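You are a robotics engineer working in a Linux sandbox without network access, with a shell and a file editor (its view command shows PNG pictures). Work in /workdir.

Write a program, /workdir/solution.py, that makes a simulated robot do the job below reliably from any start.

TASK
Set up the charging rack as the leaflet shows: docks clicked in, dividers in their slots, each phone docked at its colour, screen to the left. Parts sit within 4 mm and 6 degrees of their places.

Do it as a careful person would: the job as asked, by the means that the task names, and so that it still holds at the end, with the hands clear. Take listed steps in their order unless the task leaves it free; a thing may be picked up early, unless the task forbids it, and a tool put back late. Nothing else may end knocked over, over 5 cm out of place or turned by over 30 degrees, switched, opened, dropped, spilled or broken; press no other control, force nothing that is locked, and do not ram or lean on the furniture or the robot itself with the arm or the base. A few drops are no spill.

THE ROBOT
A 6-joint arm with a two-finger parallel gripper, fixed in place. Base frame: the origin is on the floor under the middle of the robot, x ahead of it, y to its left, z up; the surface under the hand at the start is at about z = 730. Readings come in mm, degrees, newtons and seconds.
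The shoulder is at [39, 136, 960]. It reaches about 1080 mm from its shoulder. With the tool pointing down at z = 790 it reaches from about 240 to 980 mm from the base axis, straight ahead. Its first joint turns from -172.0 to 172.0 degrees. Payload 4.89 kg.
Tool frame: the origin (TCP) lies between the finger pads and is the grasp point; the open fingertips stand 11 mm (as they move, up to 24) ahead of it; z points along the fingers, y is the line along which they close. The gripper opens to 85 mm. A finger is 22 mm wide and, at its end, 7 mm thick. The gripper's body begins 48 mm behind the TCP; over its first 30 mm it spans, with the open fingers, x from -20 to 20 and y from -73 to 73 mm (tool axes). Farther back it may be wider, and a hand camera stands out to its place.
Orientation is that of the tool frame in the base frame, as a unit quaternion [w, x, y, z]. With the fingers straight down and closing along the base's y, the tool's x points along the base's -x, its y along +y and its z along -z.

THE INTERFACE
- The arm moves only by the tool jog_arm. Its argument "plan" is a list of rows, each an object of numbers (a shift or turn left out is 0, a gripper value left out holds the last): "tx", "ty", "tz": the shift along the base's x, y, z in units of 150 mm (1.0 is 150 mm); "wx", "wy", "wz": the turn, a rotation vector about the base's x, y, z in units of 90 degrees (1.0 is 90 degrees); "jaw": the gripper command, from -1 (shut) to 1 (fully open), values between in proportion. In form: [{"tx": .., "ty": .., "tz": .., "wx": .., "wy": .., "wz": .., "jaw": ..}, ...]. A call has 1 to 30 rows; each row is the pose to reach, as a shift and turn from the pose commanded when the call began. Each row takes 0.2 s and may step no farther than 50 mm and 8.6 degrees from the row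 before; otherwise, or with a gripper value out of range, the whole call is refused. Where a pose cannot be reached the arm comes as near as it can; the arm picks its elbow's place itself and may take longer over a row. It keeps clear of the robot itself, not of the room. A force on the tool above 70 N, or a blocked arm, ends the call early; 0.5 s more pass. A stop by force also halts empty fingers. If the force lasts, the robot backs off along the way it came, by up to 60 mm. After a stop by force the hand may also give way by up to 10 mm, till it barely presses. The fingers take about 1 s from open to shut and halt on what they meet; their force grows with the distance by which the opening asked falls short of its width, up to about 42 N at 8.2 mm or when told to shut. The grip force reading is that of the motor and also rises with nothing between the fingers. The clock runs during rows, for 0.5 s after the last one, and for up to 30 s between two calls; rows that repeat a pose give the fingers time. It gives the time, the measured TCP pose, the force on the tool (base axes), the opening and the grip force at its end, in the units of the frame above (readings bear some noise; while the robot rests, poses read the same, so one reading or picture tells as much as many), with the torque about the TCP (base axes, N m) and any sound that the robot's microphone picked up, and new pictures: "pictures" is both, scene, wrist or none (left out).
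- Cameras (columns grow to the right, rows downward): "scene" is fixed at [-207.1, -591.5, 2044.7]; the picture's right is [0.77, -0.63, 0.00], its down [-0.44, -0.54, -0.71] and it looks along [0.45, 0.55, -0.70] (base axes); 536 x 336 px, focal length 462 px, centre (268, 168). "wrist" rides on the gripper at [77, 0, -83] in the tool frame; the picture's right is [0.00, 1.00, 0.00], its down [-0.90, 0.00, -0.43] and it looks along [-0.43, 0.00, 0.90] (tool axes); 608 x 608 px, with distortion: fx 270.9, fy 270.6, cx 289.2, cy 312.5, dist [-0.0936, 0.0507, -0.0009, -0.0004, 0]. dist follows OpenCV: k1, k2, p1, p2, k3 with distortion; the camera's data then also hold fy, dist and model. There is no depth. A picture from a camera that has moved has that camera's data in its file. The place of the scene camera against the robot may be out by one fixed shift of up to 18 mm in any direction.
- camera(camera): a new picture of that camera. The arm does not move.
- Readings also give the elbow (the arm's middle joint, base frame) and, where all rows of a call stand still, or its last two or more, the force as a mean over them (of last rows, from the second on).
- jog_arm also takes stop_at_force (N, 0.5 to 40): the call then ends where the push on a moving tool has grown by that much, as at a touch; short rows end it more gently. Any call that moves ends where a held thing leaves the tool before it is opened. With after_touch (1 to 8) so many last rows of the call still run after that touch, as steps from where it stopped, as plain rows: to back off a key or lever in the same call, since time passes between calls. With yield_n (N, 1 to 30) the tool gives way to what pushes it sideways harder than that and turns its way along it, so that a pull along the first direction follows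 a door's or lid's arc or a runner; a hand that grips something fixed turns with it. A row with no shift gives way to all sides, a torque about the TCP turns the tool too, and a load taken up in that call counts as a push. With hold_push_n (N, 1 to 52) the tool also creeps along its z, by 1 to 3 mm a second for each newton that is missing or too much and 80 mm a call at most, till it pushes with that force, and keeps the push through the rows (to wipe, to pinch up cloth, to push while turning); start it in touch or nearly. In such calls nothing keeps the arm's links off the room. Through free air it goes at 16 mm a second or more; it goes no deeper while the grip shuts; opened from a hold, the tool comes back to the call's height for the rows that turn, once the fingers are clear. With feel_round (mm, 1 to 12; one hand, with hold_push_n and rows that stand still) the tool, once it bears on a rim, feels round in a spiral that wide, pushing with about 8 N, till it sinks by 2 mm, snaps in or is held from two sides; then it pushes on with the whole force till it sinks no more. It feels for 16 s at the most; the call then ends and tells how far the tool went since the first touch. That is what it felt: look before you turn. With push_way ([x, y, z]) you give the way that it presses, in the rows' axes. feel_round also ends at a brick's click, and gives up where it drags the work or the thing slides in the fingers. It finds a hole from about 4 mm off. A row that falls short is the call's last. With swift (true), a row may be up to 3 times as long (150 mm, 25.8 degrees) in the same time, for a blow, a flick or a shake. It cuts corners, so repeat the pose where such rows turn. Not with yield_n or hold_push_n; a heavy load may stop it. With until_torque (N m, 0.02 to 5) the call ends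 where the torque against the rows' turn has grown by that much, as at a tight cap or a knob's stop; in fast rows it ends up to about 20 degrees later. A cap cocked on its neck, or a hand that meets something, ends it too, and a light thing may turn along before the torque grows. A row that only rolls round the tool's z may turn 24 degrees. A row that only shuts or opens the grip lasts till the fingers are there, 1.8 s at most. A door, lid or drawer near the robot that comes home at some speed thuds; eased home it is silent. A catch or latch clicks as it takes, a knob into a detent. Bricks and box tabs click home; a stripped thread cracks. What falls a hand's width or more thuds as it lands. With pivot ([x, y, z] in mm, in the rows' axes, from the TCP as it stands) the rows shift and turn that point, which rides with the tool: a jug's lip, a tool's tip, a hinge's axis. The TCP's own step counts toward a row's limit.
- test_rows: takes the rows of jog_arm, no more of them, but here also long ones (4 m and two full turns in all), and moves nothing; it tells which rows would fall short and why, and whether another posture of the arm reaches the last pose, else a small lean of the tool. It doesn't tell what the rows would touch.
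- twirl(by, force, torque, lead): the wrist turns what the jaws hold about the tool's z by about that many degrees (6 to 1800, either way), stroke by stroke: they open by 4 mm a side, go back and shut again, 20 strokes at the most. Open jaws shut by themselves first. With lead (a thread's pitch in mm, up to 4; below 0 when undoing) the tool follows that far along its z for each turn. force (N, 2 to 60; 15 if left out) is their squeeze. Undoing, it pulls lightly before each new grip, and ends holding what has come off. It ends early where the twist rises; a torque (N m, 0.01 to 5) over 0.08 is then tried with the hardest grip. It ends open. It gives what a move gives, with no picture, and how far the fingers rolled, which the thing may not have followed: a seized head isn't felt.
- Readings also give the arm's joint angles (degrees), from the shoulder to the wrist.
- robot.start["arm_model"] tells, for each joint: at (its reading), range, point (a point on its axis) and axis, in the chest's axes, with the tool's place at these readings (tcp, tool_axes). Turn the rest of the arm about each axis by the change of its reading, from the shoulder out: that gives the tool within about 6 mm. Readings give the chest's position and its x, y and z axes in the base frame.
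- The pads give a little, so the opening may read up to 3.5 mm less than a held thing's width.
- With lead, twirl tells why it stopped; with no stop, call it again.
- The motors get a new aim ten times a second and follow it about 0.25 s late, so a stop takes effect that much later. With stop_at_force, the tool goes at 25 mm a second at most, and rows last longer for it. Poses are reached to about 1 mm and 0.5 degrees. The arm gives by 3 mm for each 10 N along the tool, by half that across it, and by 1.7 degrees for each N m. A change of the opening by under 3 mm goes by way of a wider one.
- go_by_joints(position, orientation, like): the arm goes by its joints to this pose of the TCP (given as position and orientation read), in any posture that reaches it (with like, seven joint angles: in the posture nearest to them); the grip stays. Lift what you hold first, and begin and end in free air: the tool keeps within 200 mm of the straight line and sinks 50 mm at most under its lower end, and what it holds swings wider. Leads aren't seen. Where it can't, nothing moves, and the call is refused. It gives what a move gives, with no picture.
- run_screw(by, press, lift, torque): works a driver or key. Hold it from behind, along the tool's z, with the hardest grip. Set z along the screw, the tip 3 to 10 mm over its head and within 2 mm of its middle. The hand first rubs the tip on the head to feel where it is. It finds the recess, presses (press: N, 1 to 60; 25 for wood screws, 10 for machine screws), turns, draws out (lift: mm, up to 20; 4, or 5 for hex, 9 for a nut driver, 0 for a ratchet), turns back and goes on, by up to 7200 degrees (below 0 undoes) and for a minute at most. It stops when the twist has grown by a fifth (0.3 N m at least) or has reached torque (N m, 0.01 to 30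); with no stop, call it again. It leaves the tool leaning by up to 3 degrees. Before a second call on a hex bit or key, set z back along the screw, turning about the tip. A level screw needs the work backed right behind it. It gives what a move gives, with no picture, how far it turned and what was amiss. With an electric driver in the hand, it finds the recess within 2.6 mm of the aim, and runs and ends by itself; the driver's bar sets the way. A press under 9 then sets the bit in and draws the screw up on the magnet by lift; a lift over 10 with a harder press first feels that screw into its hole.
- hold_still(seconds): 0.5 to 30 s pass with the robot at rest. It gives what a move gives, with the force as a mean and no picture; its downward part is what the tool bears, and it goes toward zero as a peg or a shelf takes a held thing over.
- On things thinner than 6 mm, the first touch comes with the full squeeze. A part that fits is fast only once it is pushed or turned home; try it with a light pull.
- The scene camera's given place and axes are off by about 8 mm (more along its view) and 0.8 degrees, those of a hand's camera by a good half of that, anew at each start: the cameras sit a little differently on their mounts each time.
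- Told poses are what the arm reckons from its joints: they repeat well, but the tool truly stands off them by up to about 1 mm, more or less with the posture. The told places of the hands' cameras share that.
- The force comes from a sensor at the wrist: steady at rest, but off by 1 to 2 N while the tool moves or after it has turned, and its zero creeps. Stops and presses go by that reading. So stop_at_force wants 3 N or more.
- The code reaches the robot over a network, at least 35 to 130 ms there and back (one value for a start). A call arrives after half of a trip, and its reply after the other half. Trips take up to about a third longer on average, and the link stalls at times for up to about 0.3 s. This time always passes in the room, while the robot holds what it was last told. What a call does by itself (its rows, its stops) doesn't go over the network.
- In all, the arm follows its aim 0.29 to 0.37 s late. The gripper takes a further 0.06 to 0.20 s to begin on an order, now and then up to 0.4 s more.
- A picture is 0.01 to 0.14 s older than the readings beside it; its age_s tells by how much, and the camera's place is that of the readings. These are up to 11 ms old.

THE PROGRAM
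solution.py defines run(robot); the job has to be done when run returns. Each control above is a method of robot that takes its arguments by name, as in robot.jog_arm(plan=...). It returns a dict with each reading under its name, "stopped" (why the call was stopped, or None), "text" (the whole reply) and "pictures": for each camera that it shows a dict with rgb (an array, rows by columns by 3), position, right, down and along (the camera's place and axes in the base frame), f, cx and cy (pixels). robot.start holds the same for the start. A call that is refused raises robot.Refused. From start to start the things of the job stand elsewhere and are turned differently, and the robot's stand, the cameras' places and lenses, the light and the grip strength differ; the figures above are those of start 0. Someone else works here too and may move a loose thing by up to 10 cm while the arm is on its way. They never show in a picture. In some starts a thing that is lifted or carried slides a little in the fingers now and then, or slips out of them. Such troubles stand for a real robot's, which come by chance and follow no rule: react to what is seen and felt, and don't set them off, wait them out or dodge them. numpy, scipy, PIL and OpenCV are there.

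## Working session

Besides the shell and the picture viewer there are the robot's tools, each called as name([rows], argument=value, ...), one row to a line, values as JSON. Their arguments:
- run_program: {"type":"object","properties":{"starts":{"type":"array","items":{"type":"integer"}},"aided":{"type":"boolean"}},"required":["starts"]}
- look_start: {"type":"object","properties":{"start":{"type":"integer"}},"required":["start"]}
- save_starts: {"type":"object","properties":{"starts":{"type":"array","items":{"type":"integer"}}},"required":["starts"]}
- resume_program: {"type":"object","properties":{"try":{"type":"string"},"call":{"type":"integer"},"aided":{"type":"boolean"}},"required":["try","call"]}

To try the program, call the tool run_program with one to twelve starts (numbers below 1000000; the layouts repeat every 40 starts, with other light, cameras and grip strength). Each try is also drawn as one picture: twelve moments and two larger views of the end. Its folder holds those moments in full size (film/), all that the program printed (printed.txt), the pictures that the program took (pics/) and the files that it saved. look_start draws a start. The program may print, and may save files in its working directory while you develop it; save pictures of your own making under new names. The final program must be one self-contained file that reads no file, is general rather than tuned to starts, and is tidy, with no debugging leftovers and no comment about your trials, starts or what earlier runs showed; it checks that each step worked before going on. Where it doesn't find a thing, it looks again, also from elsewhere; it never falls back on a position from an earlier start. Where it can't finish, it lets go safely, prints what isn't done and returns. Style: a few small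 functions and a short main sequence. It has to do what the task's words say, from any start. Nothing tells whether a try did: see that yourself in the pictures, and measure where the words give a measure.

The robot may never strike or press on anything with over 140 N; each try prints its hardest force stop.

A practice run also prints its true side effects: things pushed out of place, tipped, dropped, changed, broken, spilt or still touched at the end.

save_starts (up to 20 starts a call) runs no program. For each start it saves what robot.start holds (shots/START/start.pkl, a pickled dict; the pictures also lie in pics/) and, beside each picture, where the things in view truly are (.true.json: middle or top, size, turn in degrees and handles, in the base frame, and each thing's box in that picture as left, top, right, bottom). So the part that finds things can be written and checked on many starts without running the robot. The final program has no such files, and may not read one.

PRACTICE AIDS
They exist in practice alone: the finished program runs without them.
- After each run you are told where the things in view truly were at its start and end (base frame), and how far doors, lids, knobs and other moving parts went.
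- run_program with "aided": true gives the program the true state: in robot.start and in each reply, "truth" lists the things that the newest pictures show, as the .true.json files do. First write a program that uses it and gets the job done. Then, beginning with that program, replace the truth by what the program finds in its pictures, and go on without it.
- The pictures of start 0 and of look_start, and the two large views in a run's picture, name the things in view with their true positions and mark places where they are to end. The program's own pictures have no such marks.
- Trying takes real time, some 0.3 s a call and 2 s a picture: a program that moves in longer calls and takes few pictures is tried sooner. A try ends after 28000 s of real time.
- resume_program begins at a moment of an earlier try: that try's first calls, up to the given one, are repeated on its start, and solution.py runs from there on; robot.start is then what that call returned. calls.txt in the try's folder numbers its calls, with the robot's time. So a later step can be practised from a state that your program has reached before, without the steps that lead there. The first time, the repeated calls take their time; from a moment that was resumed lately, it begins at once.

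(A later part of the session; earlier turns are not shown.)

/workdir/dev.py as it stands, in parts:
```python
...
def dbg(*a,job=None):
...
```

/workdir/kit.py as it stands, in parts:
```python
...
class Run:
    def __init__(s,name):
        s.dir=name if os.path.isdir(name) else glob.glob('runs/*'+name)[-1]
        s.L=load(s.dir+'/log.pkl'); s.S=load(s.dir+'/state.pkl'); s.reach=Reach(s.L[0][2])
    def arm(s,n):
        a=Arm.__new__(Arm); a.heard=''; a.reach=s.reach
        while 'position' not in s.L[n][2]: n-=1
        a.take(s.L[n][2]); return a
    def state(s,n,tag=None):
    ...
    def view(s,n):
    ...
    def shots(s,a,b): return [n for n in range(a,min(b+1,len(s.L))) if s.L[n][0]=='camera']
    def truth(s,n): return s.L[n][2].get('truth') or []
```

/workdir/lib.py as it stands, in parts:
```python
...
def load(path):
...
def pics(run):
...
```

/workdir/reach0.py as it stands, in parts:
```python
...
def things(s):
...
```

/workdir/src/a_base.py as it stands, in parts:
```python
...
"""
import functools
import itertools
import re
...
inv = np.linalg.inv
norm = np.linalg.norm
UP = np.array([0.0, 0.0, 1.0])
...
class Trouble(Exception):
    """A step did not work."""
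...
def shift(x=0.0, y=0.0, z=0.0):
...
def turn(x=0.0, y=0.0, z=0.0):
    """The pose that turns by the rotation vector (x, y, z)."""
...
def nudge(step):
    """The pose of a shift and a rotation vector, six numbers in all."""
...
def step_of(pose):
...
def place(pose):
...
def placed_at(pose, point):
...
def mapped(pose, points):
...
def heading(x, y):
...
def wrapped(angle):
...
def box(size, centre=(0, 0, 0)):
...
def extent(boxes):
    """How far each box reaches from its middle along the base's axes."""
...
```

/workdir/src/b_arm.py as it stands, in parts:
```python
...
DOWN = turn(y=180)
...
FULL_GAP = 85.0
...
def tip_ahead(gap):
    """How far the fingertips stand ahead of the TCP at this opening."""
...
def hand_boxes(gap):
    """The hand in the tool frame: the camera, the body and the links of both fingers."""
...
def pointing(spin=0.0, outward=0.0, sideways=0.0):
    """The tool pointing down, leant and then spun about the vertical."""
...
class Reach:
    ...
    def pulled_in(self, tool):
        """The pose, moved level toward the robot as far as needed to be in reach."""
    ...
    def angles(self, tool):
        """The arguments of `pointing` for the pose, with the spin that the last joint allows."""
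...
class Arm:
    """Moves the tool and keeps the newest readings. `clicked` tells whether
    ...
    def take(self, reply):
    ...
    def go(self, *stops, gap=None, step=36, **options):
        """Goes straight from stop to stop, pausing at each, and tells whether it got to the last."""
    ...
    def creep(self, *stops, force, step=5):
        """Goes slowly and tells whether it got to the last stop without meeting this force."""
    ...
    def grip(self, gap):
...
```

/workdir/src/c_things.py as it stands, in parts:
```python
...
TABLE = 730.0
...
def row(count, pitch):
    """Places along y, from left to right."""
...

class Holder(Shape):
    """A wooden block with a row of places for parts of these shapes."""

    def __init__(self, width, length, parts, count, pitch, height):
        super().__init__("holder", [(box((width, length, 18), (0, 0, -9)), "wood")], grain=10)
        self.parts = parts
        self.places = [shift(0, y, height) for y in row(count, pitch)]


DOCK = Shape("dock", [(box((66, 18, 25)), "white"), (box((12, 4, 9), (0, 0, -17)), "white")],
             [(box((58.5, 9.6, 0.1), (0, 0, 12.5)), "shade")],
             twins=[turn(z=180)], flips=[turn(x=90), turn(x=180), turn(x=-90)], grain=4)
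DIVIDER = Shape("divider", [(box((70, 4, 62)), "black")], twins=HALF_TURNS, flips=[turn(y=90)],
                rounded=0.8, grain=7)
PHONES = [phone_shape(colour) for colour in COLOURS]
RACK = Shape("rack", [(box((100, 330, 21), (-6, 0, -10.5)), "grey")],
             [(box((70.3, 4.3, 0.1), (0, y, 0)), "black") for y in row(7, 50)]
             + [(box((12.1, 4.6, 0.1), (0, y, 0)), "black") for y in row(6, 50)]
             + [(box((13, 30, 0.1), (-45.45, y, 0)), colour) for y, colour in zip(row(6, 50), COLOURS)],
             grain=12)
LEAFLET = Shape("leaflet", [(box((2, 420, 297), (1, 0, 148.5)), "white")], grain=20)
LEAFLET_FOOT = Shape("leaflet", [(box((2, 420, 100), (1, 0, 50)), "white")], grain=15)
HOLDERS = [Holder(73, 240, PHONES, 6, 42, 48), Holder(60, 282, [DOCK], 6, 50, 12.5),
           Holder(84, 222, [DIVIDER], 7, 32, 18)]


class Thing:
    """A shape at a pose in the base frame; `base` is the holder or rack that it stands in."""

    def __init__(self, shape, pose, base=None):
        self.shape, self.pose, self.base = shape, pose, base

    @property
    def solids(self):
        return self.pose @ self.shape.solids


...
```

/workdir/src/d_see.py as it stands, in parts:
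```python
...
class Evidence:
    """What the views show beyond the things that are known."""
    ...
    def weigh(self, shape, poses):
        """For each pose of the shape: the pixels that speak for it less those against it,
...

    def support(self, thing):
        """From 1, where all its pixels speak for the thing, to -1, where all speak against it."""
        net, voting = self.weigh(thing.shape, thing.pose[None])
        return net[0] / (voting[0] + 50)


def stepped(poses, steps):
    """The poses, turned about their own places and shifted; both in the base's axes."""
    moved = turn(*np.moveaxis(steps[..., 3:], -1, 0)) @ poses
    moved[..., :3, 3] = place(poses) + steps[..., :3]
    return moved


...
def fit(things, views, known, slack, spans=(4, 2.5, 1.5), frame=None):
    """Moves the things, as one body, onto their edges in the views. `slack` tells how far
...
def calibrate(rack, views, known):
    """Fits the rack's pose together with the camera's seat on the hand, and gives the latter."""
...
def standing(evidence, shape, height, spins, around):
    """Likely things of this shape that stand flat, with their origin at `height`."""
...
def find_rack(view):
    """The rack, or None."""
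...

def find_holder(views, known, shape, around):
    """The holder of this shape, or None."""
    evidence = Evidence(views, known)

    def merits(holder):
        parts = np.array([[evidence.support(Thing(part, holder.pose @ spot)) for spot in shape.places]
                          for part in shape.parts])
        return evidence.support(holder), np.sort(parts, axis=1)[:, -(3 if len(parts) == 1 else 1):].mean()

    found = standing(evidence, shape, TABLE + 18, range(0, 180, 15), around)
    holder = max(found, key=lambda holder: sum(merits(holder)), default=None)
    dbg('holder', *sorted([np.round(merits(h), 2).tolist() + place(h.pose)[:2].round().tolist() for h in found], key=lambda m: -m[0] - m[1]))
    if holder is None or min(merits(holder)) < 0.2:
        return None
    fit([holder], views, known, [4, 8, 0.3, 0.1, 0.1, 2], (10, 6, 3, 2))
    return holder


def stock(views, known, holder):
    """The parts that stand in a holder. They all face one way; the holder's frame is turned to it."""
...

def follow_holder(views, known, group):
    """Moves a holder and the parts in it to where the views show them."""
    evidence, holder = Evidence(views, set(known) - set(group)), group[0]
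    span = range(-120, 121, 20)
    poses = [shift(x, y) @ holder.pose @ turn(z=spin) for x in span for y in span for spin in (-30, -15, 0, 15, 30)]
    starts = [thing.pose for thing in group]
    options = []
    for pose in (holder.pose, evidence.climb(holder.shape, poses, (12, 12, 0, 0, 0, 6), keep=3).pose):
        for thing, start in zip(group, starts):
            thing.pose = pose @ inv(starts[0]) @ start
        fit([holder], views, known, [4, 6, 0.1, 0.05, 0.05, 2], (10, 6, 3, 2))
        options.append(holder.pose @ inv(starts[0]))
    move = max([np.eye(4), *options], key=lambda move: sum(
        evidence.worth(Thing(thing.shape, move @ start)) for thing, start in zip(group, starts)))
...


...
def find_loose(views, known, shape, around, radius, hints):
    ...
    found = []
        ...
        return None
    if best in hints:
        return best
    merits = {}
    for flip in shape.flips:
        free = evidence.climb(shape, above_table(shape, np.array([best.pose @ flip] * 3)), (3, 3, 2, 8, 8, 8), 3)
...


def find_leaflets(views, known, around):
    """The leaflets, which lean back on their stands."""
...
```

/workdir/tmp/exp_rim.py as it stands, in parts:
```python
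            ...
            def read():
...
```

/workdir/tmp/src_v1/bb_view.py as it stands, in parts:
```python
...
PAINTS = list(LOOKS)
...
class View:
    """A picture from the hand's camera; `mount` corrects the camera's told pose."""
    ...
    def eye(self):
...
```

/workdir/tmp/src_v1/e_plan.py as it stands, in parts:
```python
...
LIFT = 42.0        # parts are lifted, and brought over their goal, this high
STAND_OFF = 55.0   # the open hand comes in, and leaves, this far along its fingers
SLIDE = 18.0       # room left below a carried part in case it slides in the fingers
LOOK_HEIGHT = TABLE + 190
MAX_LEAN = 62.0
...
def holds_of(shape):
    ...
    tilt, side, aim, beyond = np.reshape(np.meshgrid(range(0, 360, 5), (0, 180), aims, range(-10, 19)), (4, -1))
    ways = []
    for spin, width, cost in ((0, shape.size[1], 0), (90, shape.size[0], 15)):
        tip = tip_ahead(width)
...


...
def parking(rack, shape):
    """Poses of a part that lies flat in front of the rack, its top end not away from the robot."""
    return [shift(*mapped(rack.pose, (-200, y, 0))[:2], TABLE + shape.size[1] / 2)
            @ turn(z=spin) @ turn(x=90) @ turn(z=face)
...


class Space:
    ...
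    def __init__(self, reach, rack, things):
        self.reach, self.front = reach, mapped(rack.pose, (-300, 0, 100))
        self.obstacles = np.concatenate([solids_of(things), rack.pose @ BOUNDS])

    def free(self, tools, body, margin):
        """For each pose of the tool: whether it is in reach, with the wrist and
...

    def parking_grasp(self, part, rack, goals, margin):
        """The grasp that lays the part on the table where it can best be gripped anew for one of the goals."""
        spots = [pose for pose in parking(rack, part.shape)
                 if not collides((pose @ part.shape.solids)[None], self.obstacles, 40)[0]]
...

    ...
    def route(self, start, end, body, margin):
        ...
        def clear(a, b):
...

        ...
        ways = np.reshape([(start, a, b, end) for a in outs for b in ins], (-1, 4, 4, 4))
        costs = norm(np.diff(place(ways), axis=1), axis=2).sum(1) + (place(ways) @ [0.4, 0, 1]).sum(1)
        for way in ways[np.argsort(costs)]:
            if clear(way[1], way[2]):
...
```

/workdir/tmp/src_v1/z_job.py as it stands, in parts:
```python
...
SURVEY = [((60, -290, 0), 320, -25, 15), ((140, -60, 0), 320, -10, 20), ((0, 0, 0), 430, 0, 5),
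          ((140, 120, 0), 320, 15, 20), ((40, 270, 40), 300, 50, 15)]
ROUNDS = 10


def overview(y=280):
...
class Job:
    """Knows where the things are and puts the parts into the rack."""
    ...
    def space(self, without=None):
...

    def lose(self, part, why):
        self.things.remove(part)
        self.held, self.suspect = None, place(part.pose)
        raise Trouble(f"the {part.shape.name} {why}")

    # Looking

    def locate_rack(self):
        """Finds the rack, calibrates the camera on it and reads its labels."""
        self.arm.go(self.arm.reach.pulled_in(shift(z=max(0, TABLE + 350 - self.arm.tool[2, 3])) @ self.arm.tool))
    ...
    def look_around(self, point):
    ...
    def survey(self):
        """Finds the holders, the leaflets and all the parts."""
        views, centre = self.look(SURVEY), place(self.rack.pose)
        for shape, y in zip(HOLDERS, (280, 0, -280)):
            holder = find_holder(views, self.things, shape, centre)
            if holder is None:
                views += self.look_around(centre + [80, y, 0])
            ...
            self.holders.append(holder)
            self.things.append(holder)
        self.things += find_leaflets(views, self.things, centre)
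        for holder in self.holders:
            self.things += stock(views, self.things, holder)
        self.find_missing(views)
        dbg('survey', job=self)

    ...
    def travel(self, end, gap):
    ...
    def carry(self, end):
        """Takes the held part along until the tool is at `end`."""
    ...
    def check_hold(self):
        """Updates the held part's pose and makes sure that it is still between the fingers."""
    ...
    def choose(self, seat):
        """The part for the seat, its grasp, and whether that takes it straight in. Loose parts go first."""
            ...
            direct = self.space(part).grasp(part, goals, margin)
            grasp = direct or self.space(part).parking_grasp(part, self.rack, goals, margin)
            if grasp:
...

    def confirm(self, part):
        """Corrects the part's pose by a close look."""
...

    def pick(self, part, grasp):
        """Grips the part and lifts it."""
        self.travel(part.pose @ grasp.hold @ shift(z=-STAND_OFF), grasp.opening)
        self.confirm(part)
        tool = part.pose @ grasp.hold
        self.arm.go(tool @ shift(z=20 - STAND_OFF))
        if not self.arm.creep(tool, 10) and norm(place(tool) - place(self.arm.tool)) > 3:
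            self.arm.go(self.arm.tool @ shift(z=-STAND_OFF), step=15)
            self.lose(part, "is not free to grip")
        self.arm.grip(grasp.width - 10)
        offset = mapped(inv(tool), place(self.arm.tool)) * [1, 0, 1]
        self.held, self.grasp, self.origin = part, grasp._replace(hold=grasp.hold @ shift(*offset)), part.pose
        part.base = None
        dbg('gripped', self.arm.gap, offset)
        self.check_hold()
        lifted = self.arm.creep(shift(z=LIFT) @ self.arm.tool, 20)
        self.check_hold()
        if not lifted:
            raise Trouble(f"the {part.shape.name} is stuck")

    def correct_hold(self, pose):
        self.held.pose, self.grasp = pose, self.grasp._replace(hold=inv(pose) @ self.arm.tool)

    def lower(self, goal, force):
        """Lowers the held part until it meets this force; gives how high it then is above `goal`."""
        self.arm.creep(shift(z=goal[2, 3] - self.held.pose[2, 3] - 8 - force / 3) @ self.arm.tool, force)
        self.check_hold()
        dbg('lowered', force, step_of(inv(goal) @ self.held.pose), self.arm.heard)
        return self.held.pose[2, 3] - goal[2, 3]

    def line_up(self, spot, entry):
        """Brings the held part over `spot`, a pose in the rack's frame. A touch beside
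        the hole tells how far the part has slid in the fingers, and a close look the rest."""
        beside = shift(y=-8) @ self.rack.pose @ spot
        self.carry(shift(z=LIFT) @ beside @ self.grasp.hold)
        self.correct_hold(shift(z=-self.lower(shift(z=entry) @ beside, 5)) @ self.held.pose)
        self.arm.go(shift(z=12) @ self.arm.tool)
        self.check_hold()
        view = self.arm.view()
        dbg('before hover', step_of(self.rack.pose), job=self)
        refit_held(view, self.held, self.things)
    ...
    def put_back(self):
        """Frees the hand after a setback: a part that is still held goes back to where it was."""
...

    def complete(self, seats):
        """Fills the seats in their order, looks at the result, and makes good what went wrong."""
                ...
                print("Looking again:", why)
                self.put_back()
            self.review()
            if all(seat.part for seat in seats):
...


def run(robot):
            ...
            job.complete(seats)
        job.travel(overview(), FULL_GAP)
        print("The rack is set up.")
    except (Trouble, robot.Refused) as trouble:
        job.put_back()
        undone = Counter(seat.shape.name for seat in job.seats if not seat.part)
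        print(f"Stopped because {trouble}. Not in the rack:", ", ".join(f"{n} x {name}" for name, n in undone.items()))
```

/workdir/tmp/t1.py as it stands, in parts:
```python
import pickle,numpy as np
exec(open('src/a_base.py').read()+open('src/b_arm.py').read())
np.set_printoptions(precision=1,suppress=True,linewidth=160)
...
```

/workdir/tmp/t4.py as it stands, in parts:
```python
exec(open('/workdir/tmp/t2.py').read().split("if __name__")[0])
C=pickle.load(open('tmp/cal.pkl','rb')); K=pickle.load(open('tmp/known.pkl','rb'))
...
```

```bash
cd /workdir && cat > tmp/ed.py <<'E'
def sub(f,a,b,cnt=1):
    t=open(f).read(); assert t.count(a)>=1,(f,a); open(f,'w').write(t.replace(a,b,cnt))
def between(f,a,b,new):
    t=open(f).read(); i=t.index(a); j=t.index(b,i) if b else len(t); open(f,'w').write(t[:i]+new+t[j:])
E
python - <<'E'
import sys; sys.path.insert(0,'/workdir/tmp')
from ed import *
f='src/e_plan.py'
between(f,'    ways = []\n    for spin, width','        pad = [','''    low, high = shape.corners[:, 2].min(), shape.corners[:, 2].max()
    across = [(np.eye(4), 0, shape.size[1], 0), (np.eye(4), 90, shape.size[0], 15),
              (shift(z=(low + high) / 2) @ turn(y=90), 90, high - low, 40)]
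    ways = []
    for frame, spin, width, cost in (way for way in across if way[2] < FULL_GAP):
        tip = tip_ahead(width)
        holds = frame @ shift(z=aim) @ turn(z=spin + side) @ turn(y=tilt) @ DOWN @ shift(z=beyond - tip)
''')
sub(f,'''    def parking_grasp(self, part, rack, goals, margin):''','''    def pressing(self, part, near):
        """The pose, turned as little from `near` as may be, in which the shut fingertips touch the part's top."""
        top = place(part.pose) + UP * part.shape.size[2] / 2
        spin = 90 * round(self.reach.angles(near)[0] / 90)
        for lean, more in itertools.product((0, 10, 20), (0, 90, -90, 180)):
            tool = shift(*top) @ turn(y=-lean) @ pointing(spin + more) @ shift(z=-tip_ahead(0))
            pads = tool @ hand_boxes(0)[5:7]
            tool = shift(z=top[2] - (place(pads) - extent(pads))[:, 2].min()) @ tool
            if self.free(shift(z=[1, 20]) @ tool, hand_boxes(0), 0).all():
                return tool
        raise Trouble(f"the fingertips do not get to the {part.shape.name}")

    def parking_grasp(self, part, goals, margin):''')
sub(f,'for pose in parking(rack, part.shape)','for pose in parking(self.rack, part.shape)')
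sub(f,'''        self.reach, self.front = reach, mapped(rack.pose, (-300, 0, 100))''','''        self.reach, self.rack, self.front = reach, rack, mapped(rack.pose, (-300, 0, 100))''')
sub(f,'''        costs = norm(np.diff(place(ways), axis=1), axis=2).sum(1) + (place(ways) @ [0.4, 0, 1]).sum(1)
''','''        x, _, z = np.moveaxis(mapped(inv(self.rack.pose), place(ways)), -1, 0)
        costs = norm(np.diff(place(ways), axis=1), axis=2).sum(1) + (z + 0.4 * np.abs(x + 130)).sum(1)
''')
f='src/z_job.py'
sub(f,'ROUNDS = 10\n','''# Where a hole is sought, one place after the other: offsets along the pads and across them.
SEARCH = 1.7 * np.array(sorted(itertools.product(range(-3, 4), repeat=2), key=lambda k: k[0] ** 2 + 2 * k[1] ** 2)[:23])
TOUCH = 5.0   # newtons; a harder push may shift a part in the fingers
ROUNDS = 10
''')
between(f,'    def lose(','    # Looking','''    def lose(self, part, why):
        """Gives up on where the part is, so that it is looked for again."""
        if self.held:
            self.let_go()
        self.things.remove(part)
        self.suspect = place(part.pose)
        raise Trouble(f"the {part.shape.name} {why}")

''')
sub(f,'''        for shape, y in zip(HOLDERS, (280, 0, -280)):''','''        for shape, y in zip(HOLDERS, (280, -280, 0)):''')
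sub(f,'''            self.things.append(holder)
        self.things += find_leaflets(views, self.things, centre)
        for holder in self.holders:
            self.things += stock(views, self.things, holder)
''','''            self.things.append(holder)
            self.things += stock(views, self.things, holder)
        self.things += find_leaflets(views, self.things, centre)
''')
sub('src/c_things.py','''HOLDERS = [Holder(73, 240, PHONES, 6, 42, 48), Holder(60, 282, [DOCK], 6, 50, 12.5),
           Holder(84, 222, [DIVIDER], 7, 32, 18)]''','''HOLDERS = [Holder(73, 240, PHONES, 6, 42, 48), Holder(84, 222, [DIVIDER], 7, 32, 18),
           Holder(60, 282, [DOCK], 6, 50, 12.5)]''')
sub(f,'parking_grasp(part, self.rack, goals, margin)','parking_grasp(part, goals, margin)')
between(f,'    def pick(','    def complete(','''    def pick(self, part, grasp):
        """Grips the part and lifts it."""
        self.travel(part.pose @ grasp.hold @ shift(z=-STAND_OFF), grasp.opening)
        self.confirm(part)
        tool, self.grasp = part.pose @ grasp.hold, grasp
        self.arm.go(tool @ shift(z=20 - STAND_OFF))
        if not self.arm.creep(tool, force=10, step=4) and norm(place(tool) - place(self.arm.tool)) > 3:
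            self.back_off()
            self.lose(part, "is not free to grip")
        self.arm.grip(grasp.width - 10)
        between_pads = step_of(inv(tool) @ self.arm.tool) * [1, 0, 1, 0, 1, 0]
        self.held, self.grasp, part.base = part, grasp._replace(hold=grasp.hold @ nudge(between_pads)), None
        dbg('gripped', self.arm.gap, between_pads)
        self.check_hold()
        origin = part.pose
        lifted = self.arm.creep(shift(z=LIFT) @ self.arm.tool, force=20)
        self.check_hold()
        if not lifted:
            self.lower(origin)
            self.lose(part, "is stuck")

    def lower(self, goal, force=TOUCH, step=2):
        """Brings the held part straight down on `goal` until it meets this force; gives how high above it stops."""
        tool = goal @ self.grasp.hold
        self.arm.creep(placed_at(tool, [*place(tool)[:2], self.arm.tool[2, 3] - 1]), shift(z=-9) @ tool,
                       force=force, step=step)
        self.check_hold()
        dbg('lowered', force, step_of(inv(goal) @ self.held.pose), self.arm.clicked)
        return self.held.pose[2, 3] - goal[2, 3]

    def feel_rim(self, goal, entry):
        """Touches the rim beside the hole, which tells how far the held part has slid in the fingers."""
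        beside = shift(y=-7) @ goal
        self.carry(shift(z=LIFT) @ beside @ self.grasp.hold)
        slid = self.lower(shift(z=entry) @ beside)
        self.grasp = self.grasp._replace(hold=inv(shift(z=-slid) @ self.held.pose) @ self.arm.tool)

    def find_hole(self, goal, entry):
        """Tries at and around `goal` until the held part sinks in."""
        across = self.arm.tool[:3, 1]
        for offset in SEARCH @ [np.cross(UP, across), across]:
            aim = shift(*offset) @ goal
            self.arm.creep(shift(z=6) @ self.arm.tool, *shift(z=[entry + 6, entry + 3]) @ aim @ self.grasp.hold,
                           force=2 * TOUCH)
            if self.lower(aim, step=1) < entry - 3:
                self.lower(aim, 1.6 * TOUCH, step=1)
                return
        raise Trouble(f"the {self.held.shape.name} does not go in")

    def press(self, part):
        """Presses the part home with the shut fingertips; tells whether it is at its full depth and clicked in."""
        tool = self.space(part).pressing(part, self.arm.tool)
        self.travel(shift(z=16) @ tool, 0)
        for force in (10, 25):
            self.arm.creep(shift(z=-6 - force / 2) @ tool, force=force, step=3)
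            home = abs(self.arm.tool[2, 3] - tool[2, 3]) < 2.5 and self.arm.clicked
            dbg('pressed', force, self.arm.tool[2, 3] - tool[2, 3], self.arm.clicked)
            if home:
                break
        self.arm.go(shift(z=25) @ tool)
        return home

    def insert(self, seat, goal):
        """Puts the held part into its seat."""
        part, self.arm.clicked = self.held, seat.shape is not DOCK
        self.feel_rim(goal, seat.entry)
        self.find_hole(goal, seat.entry)
        self.let_go()
        part.pose, part.base = goal, self.rack
        if not self.press(part):
            self.lose(part, "does not go home")
        seat.part = part

    def set_down(self, goal):
        self.carry(shift(z=LIFT) @ goal @ self.grasp.hold)
        self.lower(goal)
        self.held.pose = placed_at(goal, [*place(self.held.pose)[:2], goal[2, 3]])
        self.let_go()

    def let_go(self):
        self.held = None
        self.arm.grip(self.grasp.opening)
        self.back_off()

    def back_off(self):
        self.arm.creep(self.arm.reach.pulled_in(self.arm.tool @ shift(z=-STAND_OFF)), force=30)

    def set_aside(self):
        """Frees the hand after a setback: a part that it still holds goes on the table in front of the rack."""
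        part = self.held
        if part:
            depth = part.pose[2, 3] - mapped(part.pose, part.shape.corners)[:, 2].min()
            goal = placed_at(part.pose, [*mapped(self.rack.pose, (PARKING, 0, 0))[:2], TABLE + depth])
            with contextlib.suppress(Trouble):
                self.arm.creep(shift(z=20) @ self.arm.tool, force=20)
                self.check_hold()
                self.set_down(goal)
        if self.held:
            with contextlib.suppress(Trouble):
                self.lower(placed_at(part.pose, [*place(part.pose)[:2], TABLE]))
                self.let_go()
        if part in self.things:
            self.things.remove(part)
            self.suspect = place(part.pose)

    def fill(self, seat):
        """Takes a part to the seat, by way of the table if it needs another grip."""
        for _ in range(4):
            part, grasp, direct = self.choose(seat)
            dbg('grasp', part.shape.name, place(part.pose), direct, grasp.width, grasp.opening, place(grasp.hold), self.arm.reach.angles(part.pose @ grasp.hold), self.arm.reach.angles(grasp.goal @ grasp.hold))
            self.pick(part, grasp)
            if direct:
                return self.insert(seat, grasp.goal)
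            self.set_down(grasp.goal)
        raise Trouble(f"the {seat.shape.name} cannot be turned the right way")

''')
sub(f,'                self.put_back()\n','                self.set_aside()\n')
between(f,'        job.travel(overview(), FULL_GAP)\n',None,'''        print("The rack is set up.")
    except (Trouble, robot.Refused) as trouble:
        undone = Counter(seat.shape.name for seat in job.seats if not seat.part)
        print(f"Stopped because {trouble}. Not in the rack:", ", ".join(f"{n} x {name}" for name, n in undone.items()))
    with contextlib.suppress(Trouble, robot.Refused):
        job.set_aside()
        if job.rack:
            job.travel(overview(), FULL_GAP)
''')
sub('src/a_base.py','import functools\n','import contextlib\nimport functools\n')
f='src/e_plan.py'
sub(f,'LOOK_HEIGHT =','PARKING = -200.0   # parts are laid down at this x in the rack\'s frame\nLOOK_HEIGHT =')
sub(f,'(-200, y, 0)','(PARKING, y, 0)')
# phones that stand in a known place may be the wrong way round
f='src/d_see.py'
sub(f,'''    if best in hints:
        return best
''','''    if best in hints:
        flips = shape.flips if shape in PHONES else shape.twins
        return max((Thing(shape, best.pose @ flip, best.base) for flip in flips), key=evidence.worth)
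''')
E
sed -i 's/\*PHONES, *\*HOLDERS\]/*PHONES,HOLDERS[0],HOLDERS[2],HOLDERS[1]]/' dev.py kit.py; sed -i "s/a.heard=''/a.clicked=True/" kit.py; grep -n 'HOLDERS' dev.py kit.py
cat > tmp/s1.py <<'E'
import os; os.environ['UPTO']='z'
from kit import *
import kit
from reach0 import things as truth
log=[]; kit.dbg=lambda *a,job=None: log.append(a)
for d in sys.argv[1:]:
    L=load(d+'/log.pkl'); P=pics(d); a=Arm.__new__(Arm); log.clear(); t0=time.time()
    def V(k,m): a.take(P[k][0]); return View(P[k][1],m,a.tool,a.gap)
    if os.path.exists(d+'/state.pkl'):
        R=Run(d); mount=R.S[0][2]; rack=Thing(RACK,R.S[0][3][0][1]); n0=R.S[0][0]; views=[R.view(n) for n in R.shots(n0+1,n0+10)]
    else:
        cv=[V(k,np.eye(4)) for k in range(7)]; rack=find_rack(cv[0]); mount=calibrate(rack,cv,[]); views=[V(k,mount) for k in range(7,min(12,len(P)))]
    class Rb: start=L[0][2]
    job=Job(Rb); job.rack=rack; job.things=[rack]; job.look=lambda s: list(views) if s is SURVEY else (log.append(('holder MORE',)) or [])
    try: job.survey()
    except Trouble as e: print(e)
    T=truth(int(d.split('start')[1])%40); errs=[]
    for t in job.things:
        if t.shape in (DOCK,DIVIDER,*PHONES):
            errs.append(min([norm(np.array(x['centre'][:2])-place(t.pose)[:2]) for x in T if t.shape.name in x['name']] or [99]))
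    print(d[5:],len(errs),np.sort(errs)[-3:],'%.0fs'%(time.time()-t0),*[(str(l[1][:2]),next((str(m[:2]) for m in l[2:] if norm(np.subtract(m[2:],l[1][2:]))>90),'')) if len(l)>1 else 'MORE' for l in log if l[0].startswith('holder')],flush=True)
E
(./py tmp/s1.py runs/010_* > tmp/o1.txt 2>&1 &) ; ./py tmp/s1.py runs/011_* runs/012_* 2>&1 | tr -d "'"; sleep 150; cat tmp/o1.txt | tr -d "'"
```

```text
dev.py:33:        A=[RACK,DOCK,DIVIDER,LEAFLET,*PHONES,HOLDERS[0],HOLDERS[2],HOLDERS[1]]; T=job.things
kit.py:23:ALL=[RACK,DOCK,DIVIDER,LEAFLET,*PHONES,HOLDERS[0],HOLDERS[2],HOLDERS[1]]
011_start120 19 [ 51.3 101.2 194.4] 34s ([0.87, 0.31], [0.79, 0.04]) ([0.85, 0.87], [0.36, 0.57]) ([0.75, 0.88], )
011_start126 19 [ 49.9  99.9 149.9] 21s ([0.83, 0.53], [0.8, 0.06]) ([0.88, 0.79], [0.39, 0.66]) ([0.7, 0.9], )
011_start139 19 [ 49.4  99.4 189. ] 33s ([0.83, 0.44], [0.74, 0.1]) ([0.81, 0.89], [0.56, 0.86]) ([0.79, 0.93], [0.12, 0.55])
011_start157 19 [ 49.2  99.2 276.7] 35s ([0.87, 0.53], [0.8, -0.14]) ([0.88, 0.81], [0.39, 0.56]) ([0.77, 0.95], )
012_start161 19 [ 50.5 100.5 150.5] 21s ([0.83, 0.54], [0.85, -0.0]) ([0.9, 0.68], [0.27, 0.87]) ([0.77, 0.85], )
012_start162 19 [ 50.6 100.6 190.9] 29s ([0.68, 0.36], [0.81, 0.08]) ([0.88, 0.87], [0.36, 0.54]) ([0.75, 0.91], )
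012_start166 19 [100.2 150.2 741.5] 23s ([0.84, 0.34], [0.81, 0.09]) ([0.88, 0.88], [0.33, 0.63]) ([0.64, 0.92], ) MORE
012_start179 19 [ 50.4 100.4 190.8] 27s ([0.83, 0.49], [0.77, 0.1]) ([0.82, 0.89], [0.47, 0.77]) ([0.81, 0.92], )
010_start100 19 [ 49.4  99.4 149.4] 31s ([0.85, 0.81], [0.87, 0.25]) ([0.88, 0.83], [0.39, 0.61]) ([0.73, 0.88], )
010_start103 19 [ 50.8 100.8 150.8] 16s ([0.84, 0.64], [0.52, 0.1]) ([0.79, 0.82], [0.45, 0.84]) ([0.62, 0.9], [0.16, 0.55])
010_start105 19 [ 49.9  99.9 230.3] 37s ([0.83, 0.51], [0.82, 0.07]) ([0.83, 0.88], [0.37, 0.4]) ([0.7, 0.88], )
010_start111 19 [ 50.1 100.1 222.8] 34s ([0.84, 0.44], [0.83, -0.14]) ([0.84, 0.84], [0.43, 0.59]) ([0.74, 0.92], )
the holder with the red phone is not to be seen
010_start113 0 [] 9s ([0.86, 0.14], [0.8, -0.04]) MORE ([0.86, 0.14], [0.8, -0.04])
010_start117 19 [ 50.4 100.4 277.7] 42s ([0.86, 0.47], [0.81, -0.08]) ([0.86, 0.9], [0.46, 0.6]) ([0.75, 0.89], )
010_start82 19 [ 50.8 100.7 190.7] 31s ([0.86, 0.67], [0.81, -0.0]) ([0.85, 0.92], [0.38, 0.48]) ([0.74, 0.9], )
010_start85 19 [ 50.3 100.3 180.7] 18s ([0.83, 0.73], [0.84, -0.01]) ([0.89, 0.8], [0.28, 0.6]) ([0.66, 0.88], )
010_start86 19 [100.7 140.1 150.7] 25s ([0.87, 0.67], [0.81, 0.12]) ([0.84, 0.87], [0.44, 0.64]) ([0.7, 0.86], )
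010_start90 19 [ 49.   99.  231.9] 29s ([0.86, 0.42], [0.81, 0.02]) ([0.85, 0.84], [0.3, 0.62]) ([0.7, 0.89], )
010_start97 19 [ 50.7 178.9 204.9] 38s ([0.84, 0.55], [0.82, -0.09]) ([0.85, 0.91], [0.39, 0.38]) ([0.81, 0.85], )
010_start99 19 [ 50.3 100.3 189.2] 32s ([0.84, 0.67], [0.83, -0.09]) ([0.85, 0.86], [0.42, 0.82]) ([0.77, 0.83], )
```

```bash
cd /workdir && python - <<'E'
import sys; sys.path.insert(0,'/workdir/tmp')
from ed import *
f='src/d_see.py'
between(f,'def find_holder(','def follow_holder(','''def stock(evidence, shape, poses):
    """For each pose of a holder: how well the views support the better half of its parts, and their shapes."""
    spots = (poses[:, None] @ shape.places).reshape(-1, 4, 4)
    supports = {part: evidence.supports(part, spots).reshape(len(poses), -1) for part in set(shape.parts)}
    for table in np.stack([supports[part] for part in shape.parts], -1):
        places, parts = linear_sum_assignment(table, maximize=True)
        yield np.sort(table[places, parts])[len(places) // 2:].mean(), [shape.parts[k] for k in parts]


def find_holder(views, known, shape, around):
    """The holder of this shape followed by the parts that stand in it, which all face one way; or None."""
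    evidence = Evidence(views, known)
    found = [holder.pose for holder in standing(evidence, shape, TABLE + 18, range(0, 180, 15), around)]
    if not found:
        return None
    variants = shift(y=np.arange(-24, 25, 4)) @ turn(z=[[0], [180]])
    poses = (np.array(found)[:, None, None] @ variants).reshape(-1, 4, 4)
    merits, shapes = zip(*stock(evidence, shape, poses))
    merits = np.c_[merits, evidence.supports(shape, poses)]
    best = merits.sum(1).argmax()
    dbg('holder', merits[best].round(2).tolist(), max([m.round(2).tolist() for m, p in zip(merits, poses) if norm(place(p) - place(poses[best])) > 90], key=sum, default=''), merits.reshape(-1, 2, 13, 2)[best // 26, 1 - best // 13 % 2].sum(1).max().round(2))
    if merits[best].min() < 0.3:
        return None
    holder = Thing(shape, poses[best])
    parts = [Thing(part, holder.pose @ spot, holder) for part, spot in zip(shapes[best], shape.places)]
    parts = [part for part in parts if evidence.support(part) > 0.1]
    dbg('stock', *[PAINTS[part.shape.paints[0]][0] + '%.1f' % evidence.support(part) for part in parts])
    fit([holder, *parts], views, [*known, holder, *parts], [4, 4, 0.3, 0.1, 0.1, 2], (6, 4, 2.5, 1.5))
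    return [holder, *parts]


''')
between(f,'    def support(self, thing):','def stepped(','''    def supports(self, shape, poses):
        """For each pose: from 1, where all pixels speak for the shape, to -1, where all speak against it."""
        net, voting = self.weigh(shape, poses)
        return net / (voting + 50)

    def support(self, thing):
        return self.supports(thing.shape, thing.pose[None])[0]


''')
f='src/c_things.py'
between(f,'class Holder(','DOCK = Shape','''class Holder(Shape):
    """A wooden block with a row of places, one for each of these parts."""

    def __init__(self, name, width, length, parts, pitch, height):
        super().__init__(name, [(box((width, length, 18), (0, 0, -9)), "wood")], grain=10)
        self.parts = parts
        self.places = shift(0, row(len(parts), pitch), height)


''')
between(f,'HOLDERS = [','class Thing','''HOLDERS = [Holder("phone holder", 73, 240, PHONES, 42, 48), Holder("divider holder", 84, 222, [DIVIDER] * 7, 32, 18),
           Holder("dock holder", 60, 282, [DOCK] * 6, 50, 12.5)]


''')
f='src/z_job.py'
between(f,'            holder = find_holder(views, self.things, shape, centre)\n','        self.things += find_leaflets','''            group = find_holder(views, self.things, shape, centre)
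            if not group:
                views += self.look_around(centre + [80, y, 0])
                group = find_holder(views, self.things, shape, centre)
            if not group:
                raise Trouble(f"the {shape.name} is not to be seen")
            self.holders.append(group[0])
            self.things += group
''')
t=open('tmp/s1.py').read()
i=t.index("*[(str(l[1][:2])"); t=t[:i]+"*[str(l[1:]).replace('np.float64','') for l in log if l[0].startswith(('holder','stock'))],flush=True)\n"
t=t.replace("if t.shape in (DOCK,DIVIDER,*PHONES):","if t.shape in (DIVIDER,*PHONES):").replace("np.sort(errs)[-3:]","np.sort(errs)[-1:],sum(t.shape is DOCK for t in job.things)")
open('tmp/s1.py','w').write(t)
E
(./py tmp/s1.py runs/010_* > tmp/o1.txt 2>&1 &) ; ./py tmp/s1.py runs/011_* runs/012_* 2>&1 | tr -d "',"; sleep 170; cat tmp/o1.txt | tr -d "',"
```

```text
011_start120 13 [3.] 6 38s ([0.81 0.86] [0.22 0.75] (1.64)) (b0.6 y0.8 p0.9 r0.8 w0.6 g0.6) ([0.86 0.85] [0.57 0.34] (1.71)) (b0.8 b0.7 b0.8 b0.9 b0.8 b0.9 b0.9) ([0.96 0.73]  (1.69)) (w1.0 w1.0 w1.0 w1.0)
011_start126 13 [1.4] 6 25s ([0.73 0.81] [0.0 0.74] (1.34)) (b0.5 y0.7 p0.8 r0.7 w0.6 g0.5) ([0.78 0.88] [0.6 0.39] (1.66)) (b0.7 b0.6 b0.6 b0.7 b0.8 b0.8 b0.8) ([0.97 0.69]  (1.66)) (w1.0 w1.0 w1.0 w1.0 w1.0)
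011_start139 13 [1.2] 6 37s ([0.72 0.81] [0.18 0.74] (1.38)) (b0.8 y0.7 p0.6 r0.6 w0.6 g0.6) ([0.88 0.81] [0.82 0.56] (1.69)) (b0.9 b0.8 b0.8 b0.8 b0.9 b0.9 b0.8) ([0.97 0.78] [0.76 0.02] (1.75)) (w1.0 w1.0 w1.0 w1.0)
011_start157 13 [1.] 6 34s ([0.87 0.87] [-0.05 0.8] (1.68)) (b0.7 y0.8 p0.9 r0.9 w0.8 g0.7) ([0.8 0.88] [0.5 0.41] (1.68)) (b0.8 b0.8 b0.8 b0.7 b0.8 b0.8 b0.8) ([0.95 0.77]  (1.72)) (w1.0 w0.9 w1.0 w0.4)
012_start161 13 [1.3] 6 23s ([0.85 0.83] [0.16 0.75] (1.6)) (b0.8 y0.8 p0.9 r0.9 w0.7 g0.6) ([0.86 0.81] [0.87 0.27] (1.68)) (b0.9 b0.9 b0.9 b0.8 b0.9 b0.8 b0.8) ([0.94 0.74]  (1.68)) (w1.0 w0.9 w0.9 w0.9 w0.9)
012_start162 13 [1.4] 6 32s ([0.6 0.69] [0.16 0.8] (1.15)) (b0.5 y0.6 p0.6 r0.6 w0.5 g0.5) ([0.87 0.88] [0.56 0.33] (1.75)) (b0.6 b0.8 b0.9 b0.9 b0.9 b0.9 b0.9) ([0.97 0.72]  (1.7)) (w1.0 w1.0 w1.0 w1.0)
012_start166 13 [1.5] 6 24s ([0.79 0.82] [0.04 0.75] (1.47)) (b0.6 y0.8 p0.9 r0.7 w0.6 g0.6) ([0.86 0.88] [0.55 0.33] (1.74)) (b0.9 b0.9 b0.8 b0.8 b0.7 b0.6 b0.7) ([0.97 0.63]  (1.6)) (w1.0 w1.0 w1.0 w1.0 w1.0)
012_start179 13 [2.1] 6 34s ([0.74 0.82] [0.17 0.76] (1.44)) (b0.8 y0.7 p0.7 r0.6 w0.7 g0.6) ([0.88 0.82] [0.73 0.47] (1.71)) (b0.9 b0.9 b0.9 b0.9 b0.9 b0.9 b0.9) ([0.92 0.81]  (1.73)) (w0.9 w0.9 w0.9 w0.9)
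010_start100 13 [1.1] 6 21s ([0.9 0.85] [0.23 0.87] (1.67)) (b0.8 y0.9 p0.9 r0.9 w0.7 g0.6) ([0.87 0.85] [0.59 0.39] (1.72)) (b0.8 b0.9 b0.9 b0.9 b0.9 b0.9 b0.8) ([0.97 0.7]  (1.67)) (w0.9 w0.9 w1.0 w1.0 w1.0 w0.3)
010_start103 13 [1.3] 6 17s ([0.78 0.84] [0.35 0.52] (1.56)) (b0.5 y0.9 p0.7 r0.7 w0.6 g0.4) ([0.87 0.77] [0.83 0.43] (1.63)) (b0.7 b0.8 b0.9 b0.9 b0.9 b0.9 b0.9) ([0.97 0.61] [0.73 0.07] (1.58)) (w0.8 w1.0 w1.0 w1.0 w0.9 w0.9)
010_start105 13 [1.1] 6 40s ([0.84 0.81] [0.03 0.82] (1.59)) (b0.6 y0.9 p0.9 r0.8 w0.7 g0.6) ([0.87 0.83] [0.38 0.34] (1.69)) (b0.8 b0.8 b0.8 b0.8 b0.9 b0.9 b0.7) ([0.97 0.68]  (1.65)) (w1.0 w1.0 w1.0 w1.0)
010_start111 13 [1.] 6 39s ([0.82 0.83] [-0.11 0.83] (1.59)) (b0.6 y0.9 p0.9 r0.7 w0.8 g0.7) ([0.88 0.85] [0.53 0.45] (1.73)) (b0.7 b0.9 b0.9 b0.9 b0.9 b0.9 b0.8) ([0.98 0.72]  (1.7)) (w1.0 w1.0 w1.0 w1.0)
010_start113 13 [2.1] 6 36s ([0.73 0.86] [0.12 0.76] (1.52)) (b0.5 y0.8 p0.7 r0.6 w0.7 g0.5) ([0.86 0.87] [0.64 0.59] (1.73)) (b0.8 b0.8 b0.8 b0.9 b0.9 b0.9 b0.7) ([0.98 0.71]  (1.69)) (w1.0 w1.0 w1.0 w1.0)
010_start117 13 [1.6] 6 24s ([0.83 0.85] [0.28 0.58] (1.58)) (b0.6 y0.8 p0.9 r0.8 w0.6 g0.6) ([0.9 0.86] [0.6 0.45] (1.75)) (b0.9 b0.9 b0.9 b0.9 b0.9 b0.9 b0.8) ([0.98 0.74]  (1.71)) (w0.2 w0.5 w1.0 w1.0 w1.0)
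010_start82 13 [1.1] 6 38s ([0.78 0.86] [-0.0 0.81] (1.6)) (b0.8 y0.9 p0.7 r0.7 w0.6 g0.4) ([0.92 0.85] [0.5 0.35] (1.77)) (b0.7 b0.9 b0.9 b0.9 b0.9 b0.9 b0.9) ([0.98 0.73]  (1.71)) (w1.0 w1.0 w1.0 w1.0)
010_start85 13 [1.1] 6 24s ([0.83 0.83] [-0.04 0.84] (1.62)) (b0.7 y0.8 p0.9 r0.8 w0.7 g0.5) ([0.88 0.84] [0.53 0.28] (1.72)) (b0.8 b0.8 b0.9 b0.8 b0.9 b0.9 b0.9) ([0.97 0.64]  (1.62)) (w0.9 w1.0 w1.0 w1.0 w1.0)
010_start86 13 [1.2] 6 26s ([0.81 0.86] [0.03 0.81] (1.62)) (b0.7 y0.9 p0.8 r0.7 w0.7 g0.6) ([0.92 0.81] [0.62 0.43] (1.72)) (b0.7 b0.9 b0.9 b0.9 b0.9 b0.9 b0.9) ([0.97 0.68]  (1.65)) (w0.9 w0.9 w1.0 w1.0 w1.0)
010_start90 13 [1.7] 6 34s ([0.7 0.85] [0.03 0.81] (1.39)) (b0.7 y0.7 p0.7 r0.6 w0.6 g0.5) ([0.89 0.8] [0.58 0.28] (1.69)) (b0.5 b0.8 b0.8 b0.9 b0.9 b0.9 b0.9) ([0.98 0.65]  (1.63)) (w1.0 w1.0 w1.0 w1.0)
010_start97 13 [1.7] 6 35s ([0.78 0.83] [-0.06 0.76] (1.59)) (b0.6 y0.8 p0.8 r0.7 w0.6 g0.6) ([0.91 0.85] [0.29 0.4] (1.76)) (b0.9 b0.9 b0.9 b0.9 b0.9 b0.9 b0.8) ([0.97 0.77]  (1.74)) (w1.0 w1.0 w1.0)
010_start99 13 [0.8] 6 30s ([0.76 0.84] [-0.12 0.78] (1.52)) (b0.7 y0.9 p0.6 r0.7 w0.6 g0.5) ([0.86 0.85] [0.78 0.42] (1.7)) (b0.9 b0.9 b0.8 b0.8 b0.8 b0.8 b0.9) ([0.96 0.74]  (1.7)) (w0.9 w0.9 w1.0 w1.0)
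```

```bash
cd /workdir && python - <<'E'
import sys; sys.path.insert(0,'/workdir/tmp')
from ed import *
f='src/d_see.py'
between(f,'def find_holder(','def follow_holder(','''def find_holder(views, known, shape, around):
    """The holder of this shape followed by the parts that stand in it, or None."""
    evidence = Evidence(views, known)
    found = [holder.pose for holder in standing(evidence, shape, TABLE + 18, range(0, 180, 15), around)]
    if not found:
        return None
    poses = (np.array(found)[:, None, None] @ shift(y=np.arange(-24, 25, 4)) @ turn(z=[[0], [180]])).reshape(-1, 4, 4)
    merits, shapes = zip(*stock(evidence, shape, poses))
    merits = np.c_[merits, evidence.supports(shape, poses)]
    best = merits.sum(1).argmax()
    dbg('holder', merits[best].round(2).tolist())
    if merits[best].min() < 0.3:
        return None
    holder = Thing(shape, poses[best])
    parts = [Thing(part, holder.pose @ spot, holder) for part, spot in zip(shapes[best], shape.places)]
    dbg('stock', *[PAINTS[part.shape.paints[0]][0] + '%.1f' % evidence.support(part) for part in parts])
    group = [holder, *(part for part in parts if evidence.support(part) > merits[best, 0] / 2 - 0.1)]
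    fit(group, views, [*known, *group], [4, 4, 0.3, 0.1, 0.1, 2], (6, 4, 2.5, 1.5))
    return group


def face(views, known, phones):
    """Turns the phones, which all face one way, to where the views show their screens."""
    lead = 0.0
    for phone in phones:
        evidence = Evidence(views, set(known) - {phone})
        lead += evidence.weigh(phone.shape, phone.pose @ turn(z=[0, 180]))[0] @ [1, -1]
        dbg('stock facing', evidence.weigh(phone.shape, phone.pose @ turn(z=[0, 180]))[0].round())
    for phone in phones:
        phone.pose = phone.pose @ turn(z=180 * (lead < 0))


''')
f='src/z_job.py'
sub(f,'        self.things += find_leaflets(views, self.things, centre)\n','        face(views, self.things, [thing for thing in self.things if thing.shape in PHONES])\n')
sub(f,'        for shape, y in zip(HOLDERS,','        self.things += find_leaflets(views, self.things, centre)\n        for shape, y in zip(HOLDERS,')
t=open('tmp/s1.py').read()
i=t.index("*[str(l[1:])"); t=t[:i]+"[round(float(wrapped(heading(*t.pose[:2,0])+[x for x in T if 'phone' in x['name'] and 'small' in x['name']][0]['yaw']*-1))) for t in job.things if t.shape in PHONES][:1],[place(t.pose)[:2].round() for t in job.things if t.shape is LEAFLET],*[str(l[1:]).replace('np.float64','').replace('array','') for l in log if l[0]=='stock facing' or l[0]=='stock' and l[1][0]=='w' and l[2][0]=='w'],flush=True)\n"
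open('tmp/s1.py','w').write(t)
E
(./py tmp/s1.py runs/010_start{100,103,113,117,82,85,97} > tmp/o1.txt 2>&1 &) ; ./py tmp/s1.py runs/011_* runs/012_start16{2,6} 2>&1 | tr -d "',()." | sed 's/array//g;s/  */ /g'; sleep 45; cat tmp/o1.txt | tr -d "',()." | sed 's/array//g;s/  */ /g'
```

```text
011_start120 13 [3] 6 40s [90] [[805 231] [ 818 -248]] w-03 w10 w10 w10 w10 w-05 [1030 1074] [1140 1056] [1503 1459] [1647 1249] [1476 587] [1561 535]
011_start126 13 [14] 6 31s [90] [[914 457] [ 934 -153]] w10 w10 w10 w10 w10 w-05 [325 218] [1084 747] [1027 778] [1426 628] [1487 585] [1917 871]
011_start139 13 [12] 6 41s [90] [[970 228] [ 973 -250]] w-04 w10 w10 w10 w10 w-03 [1681 1435] [1886 1247] [1769 546] [1866 650] [1871 1543] [1795 1365]
011_start157 13 [1] 6 40s [90] [[924 432] [925 -95]] w-04 w10 w09 w10 w04 w-03 [1373 1142] [1296 866] [1245 1154] [1964 1781] [1764 1475] [1775 816]
012_start162 13 [14] 6 43s [91] [[913 249] [ 924 -248]] w-02 w10 w10 w10 w10 w-02 [1794 979] [1768 621] [1742 608] [1551 1071] [1385 1646] [1272 1026]
012_start166 13 [15] 6 29s [90] [[914 457] [ 918 -150]] w-05 w10 w10 w10 w10 w10 [176 192] [1209 822] [1353 1071] [1498 611] [1538 647] [2000 1175]
010_start100 13 [11] 6 31s [90] [[921 263] [ 976 -298]] w09 w09 w10 w10 w10 w03 [3755 1747] [3581 1990] [2215 1990] [2787 2010] [3300 2204] [3264 1570]
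010_start103 13 [13] 6 22s [90] [[936 338] [ 974 -167]] w08 w09 w09 w09 w09 w08 [2113 2270] [1897 1874] [2179 908] [2032 646] [1535 1618] [867 777]
010_start113 13 [21] 6 43s [90] [[853 413] [ 874 -221]] w-03 w10 w10 w10 w-02 w10 [2809 2022] [3320 2398] [3146 2724] [3126 783] [3540 2503] [2692 1075]
010_start117 13 [16] 6 51s [90] [[926 430] [ 925 -112]] w01 w04 w10 w10 w10 w-06 [2540 1708] [2528 1821] [1895 1831] [3684 2309] [3635 1722] [3904 1688]
010_start82 13 [11] 6 45s [90] [[913 248] [1138 564]] w-03 w10 w10 w10 w10 w-00 [2413 2359] [2573 2195] [2703 1314] [2719 1060] [2485 2858] [1192 1144]
010_start85 13 [11] 6 28s [89] [[821 385] [ 823 -156]] w-04 w09 w10 w10 w10 w10 [1844 1815] [1897 1637] [1734 1549] [1624 671] [1622 1210] [1467 1368]
010_start97 13 [17] 6 49s [90] [[912 237] [ 925 -303]] w01 w-03 w10 w10 w10 w-03 [1355 1216] [2204 1809] [2373 1975] [2688 1385] [2624 2607] [2353 2050]
```

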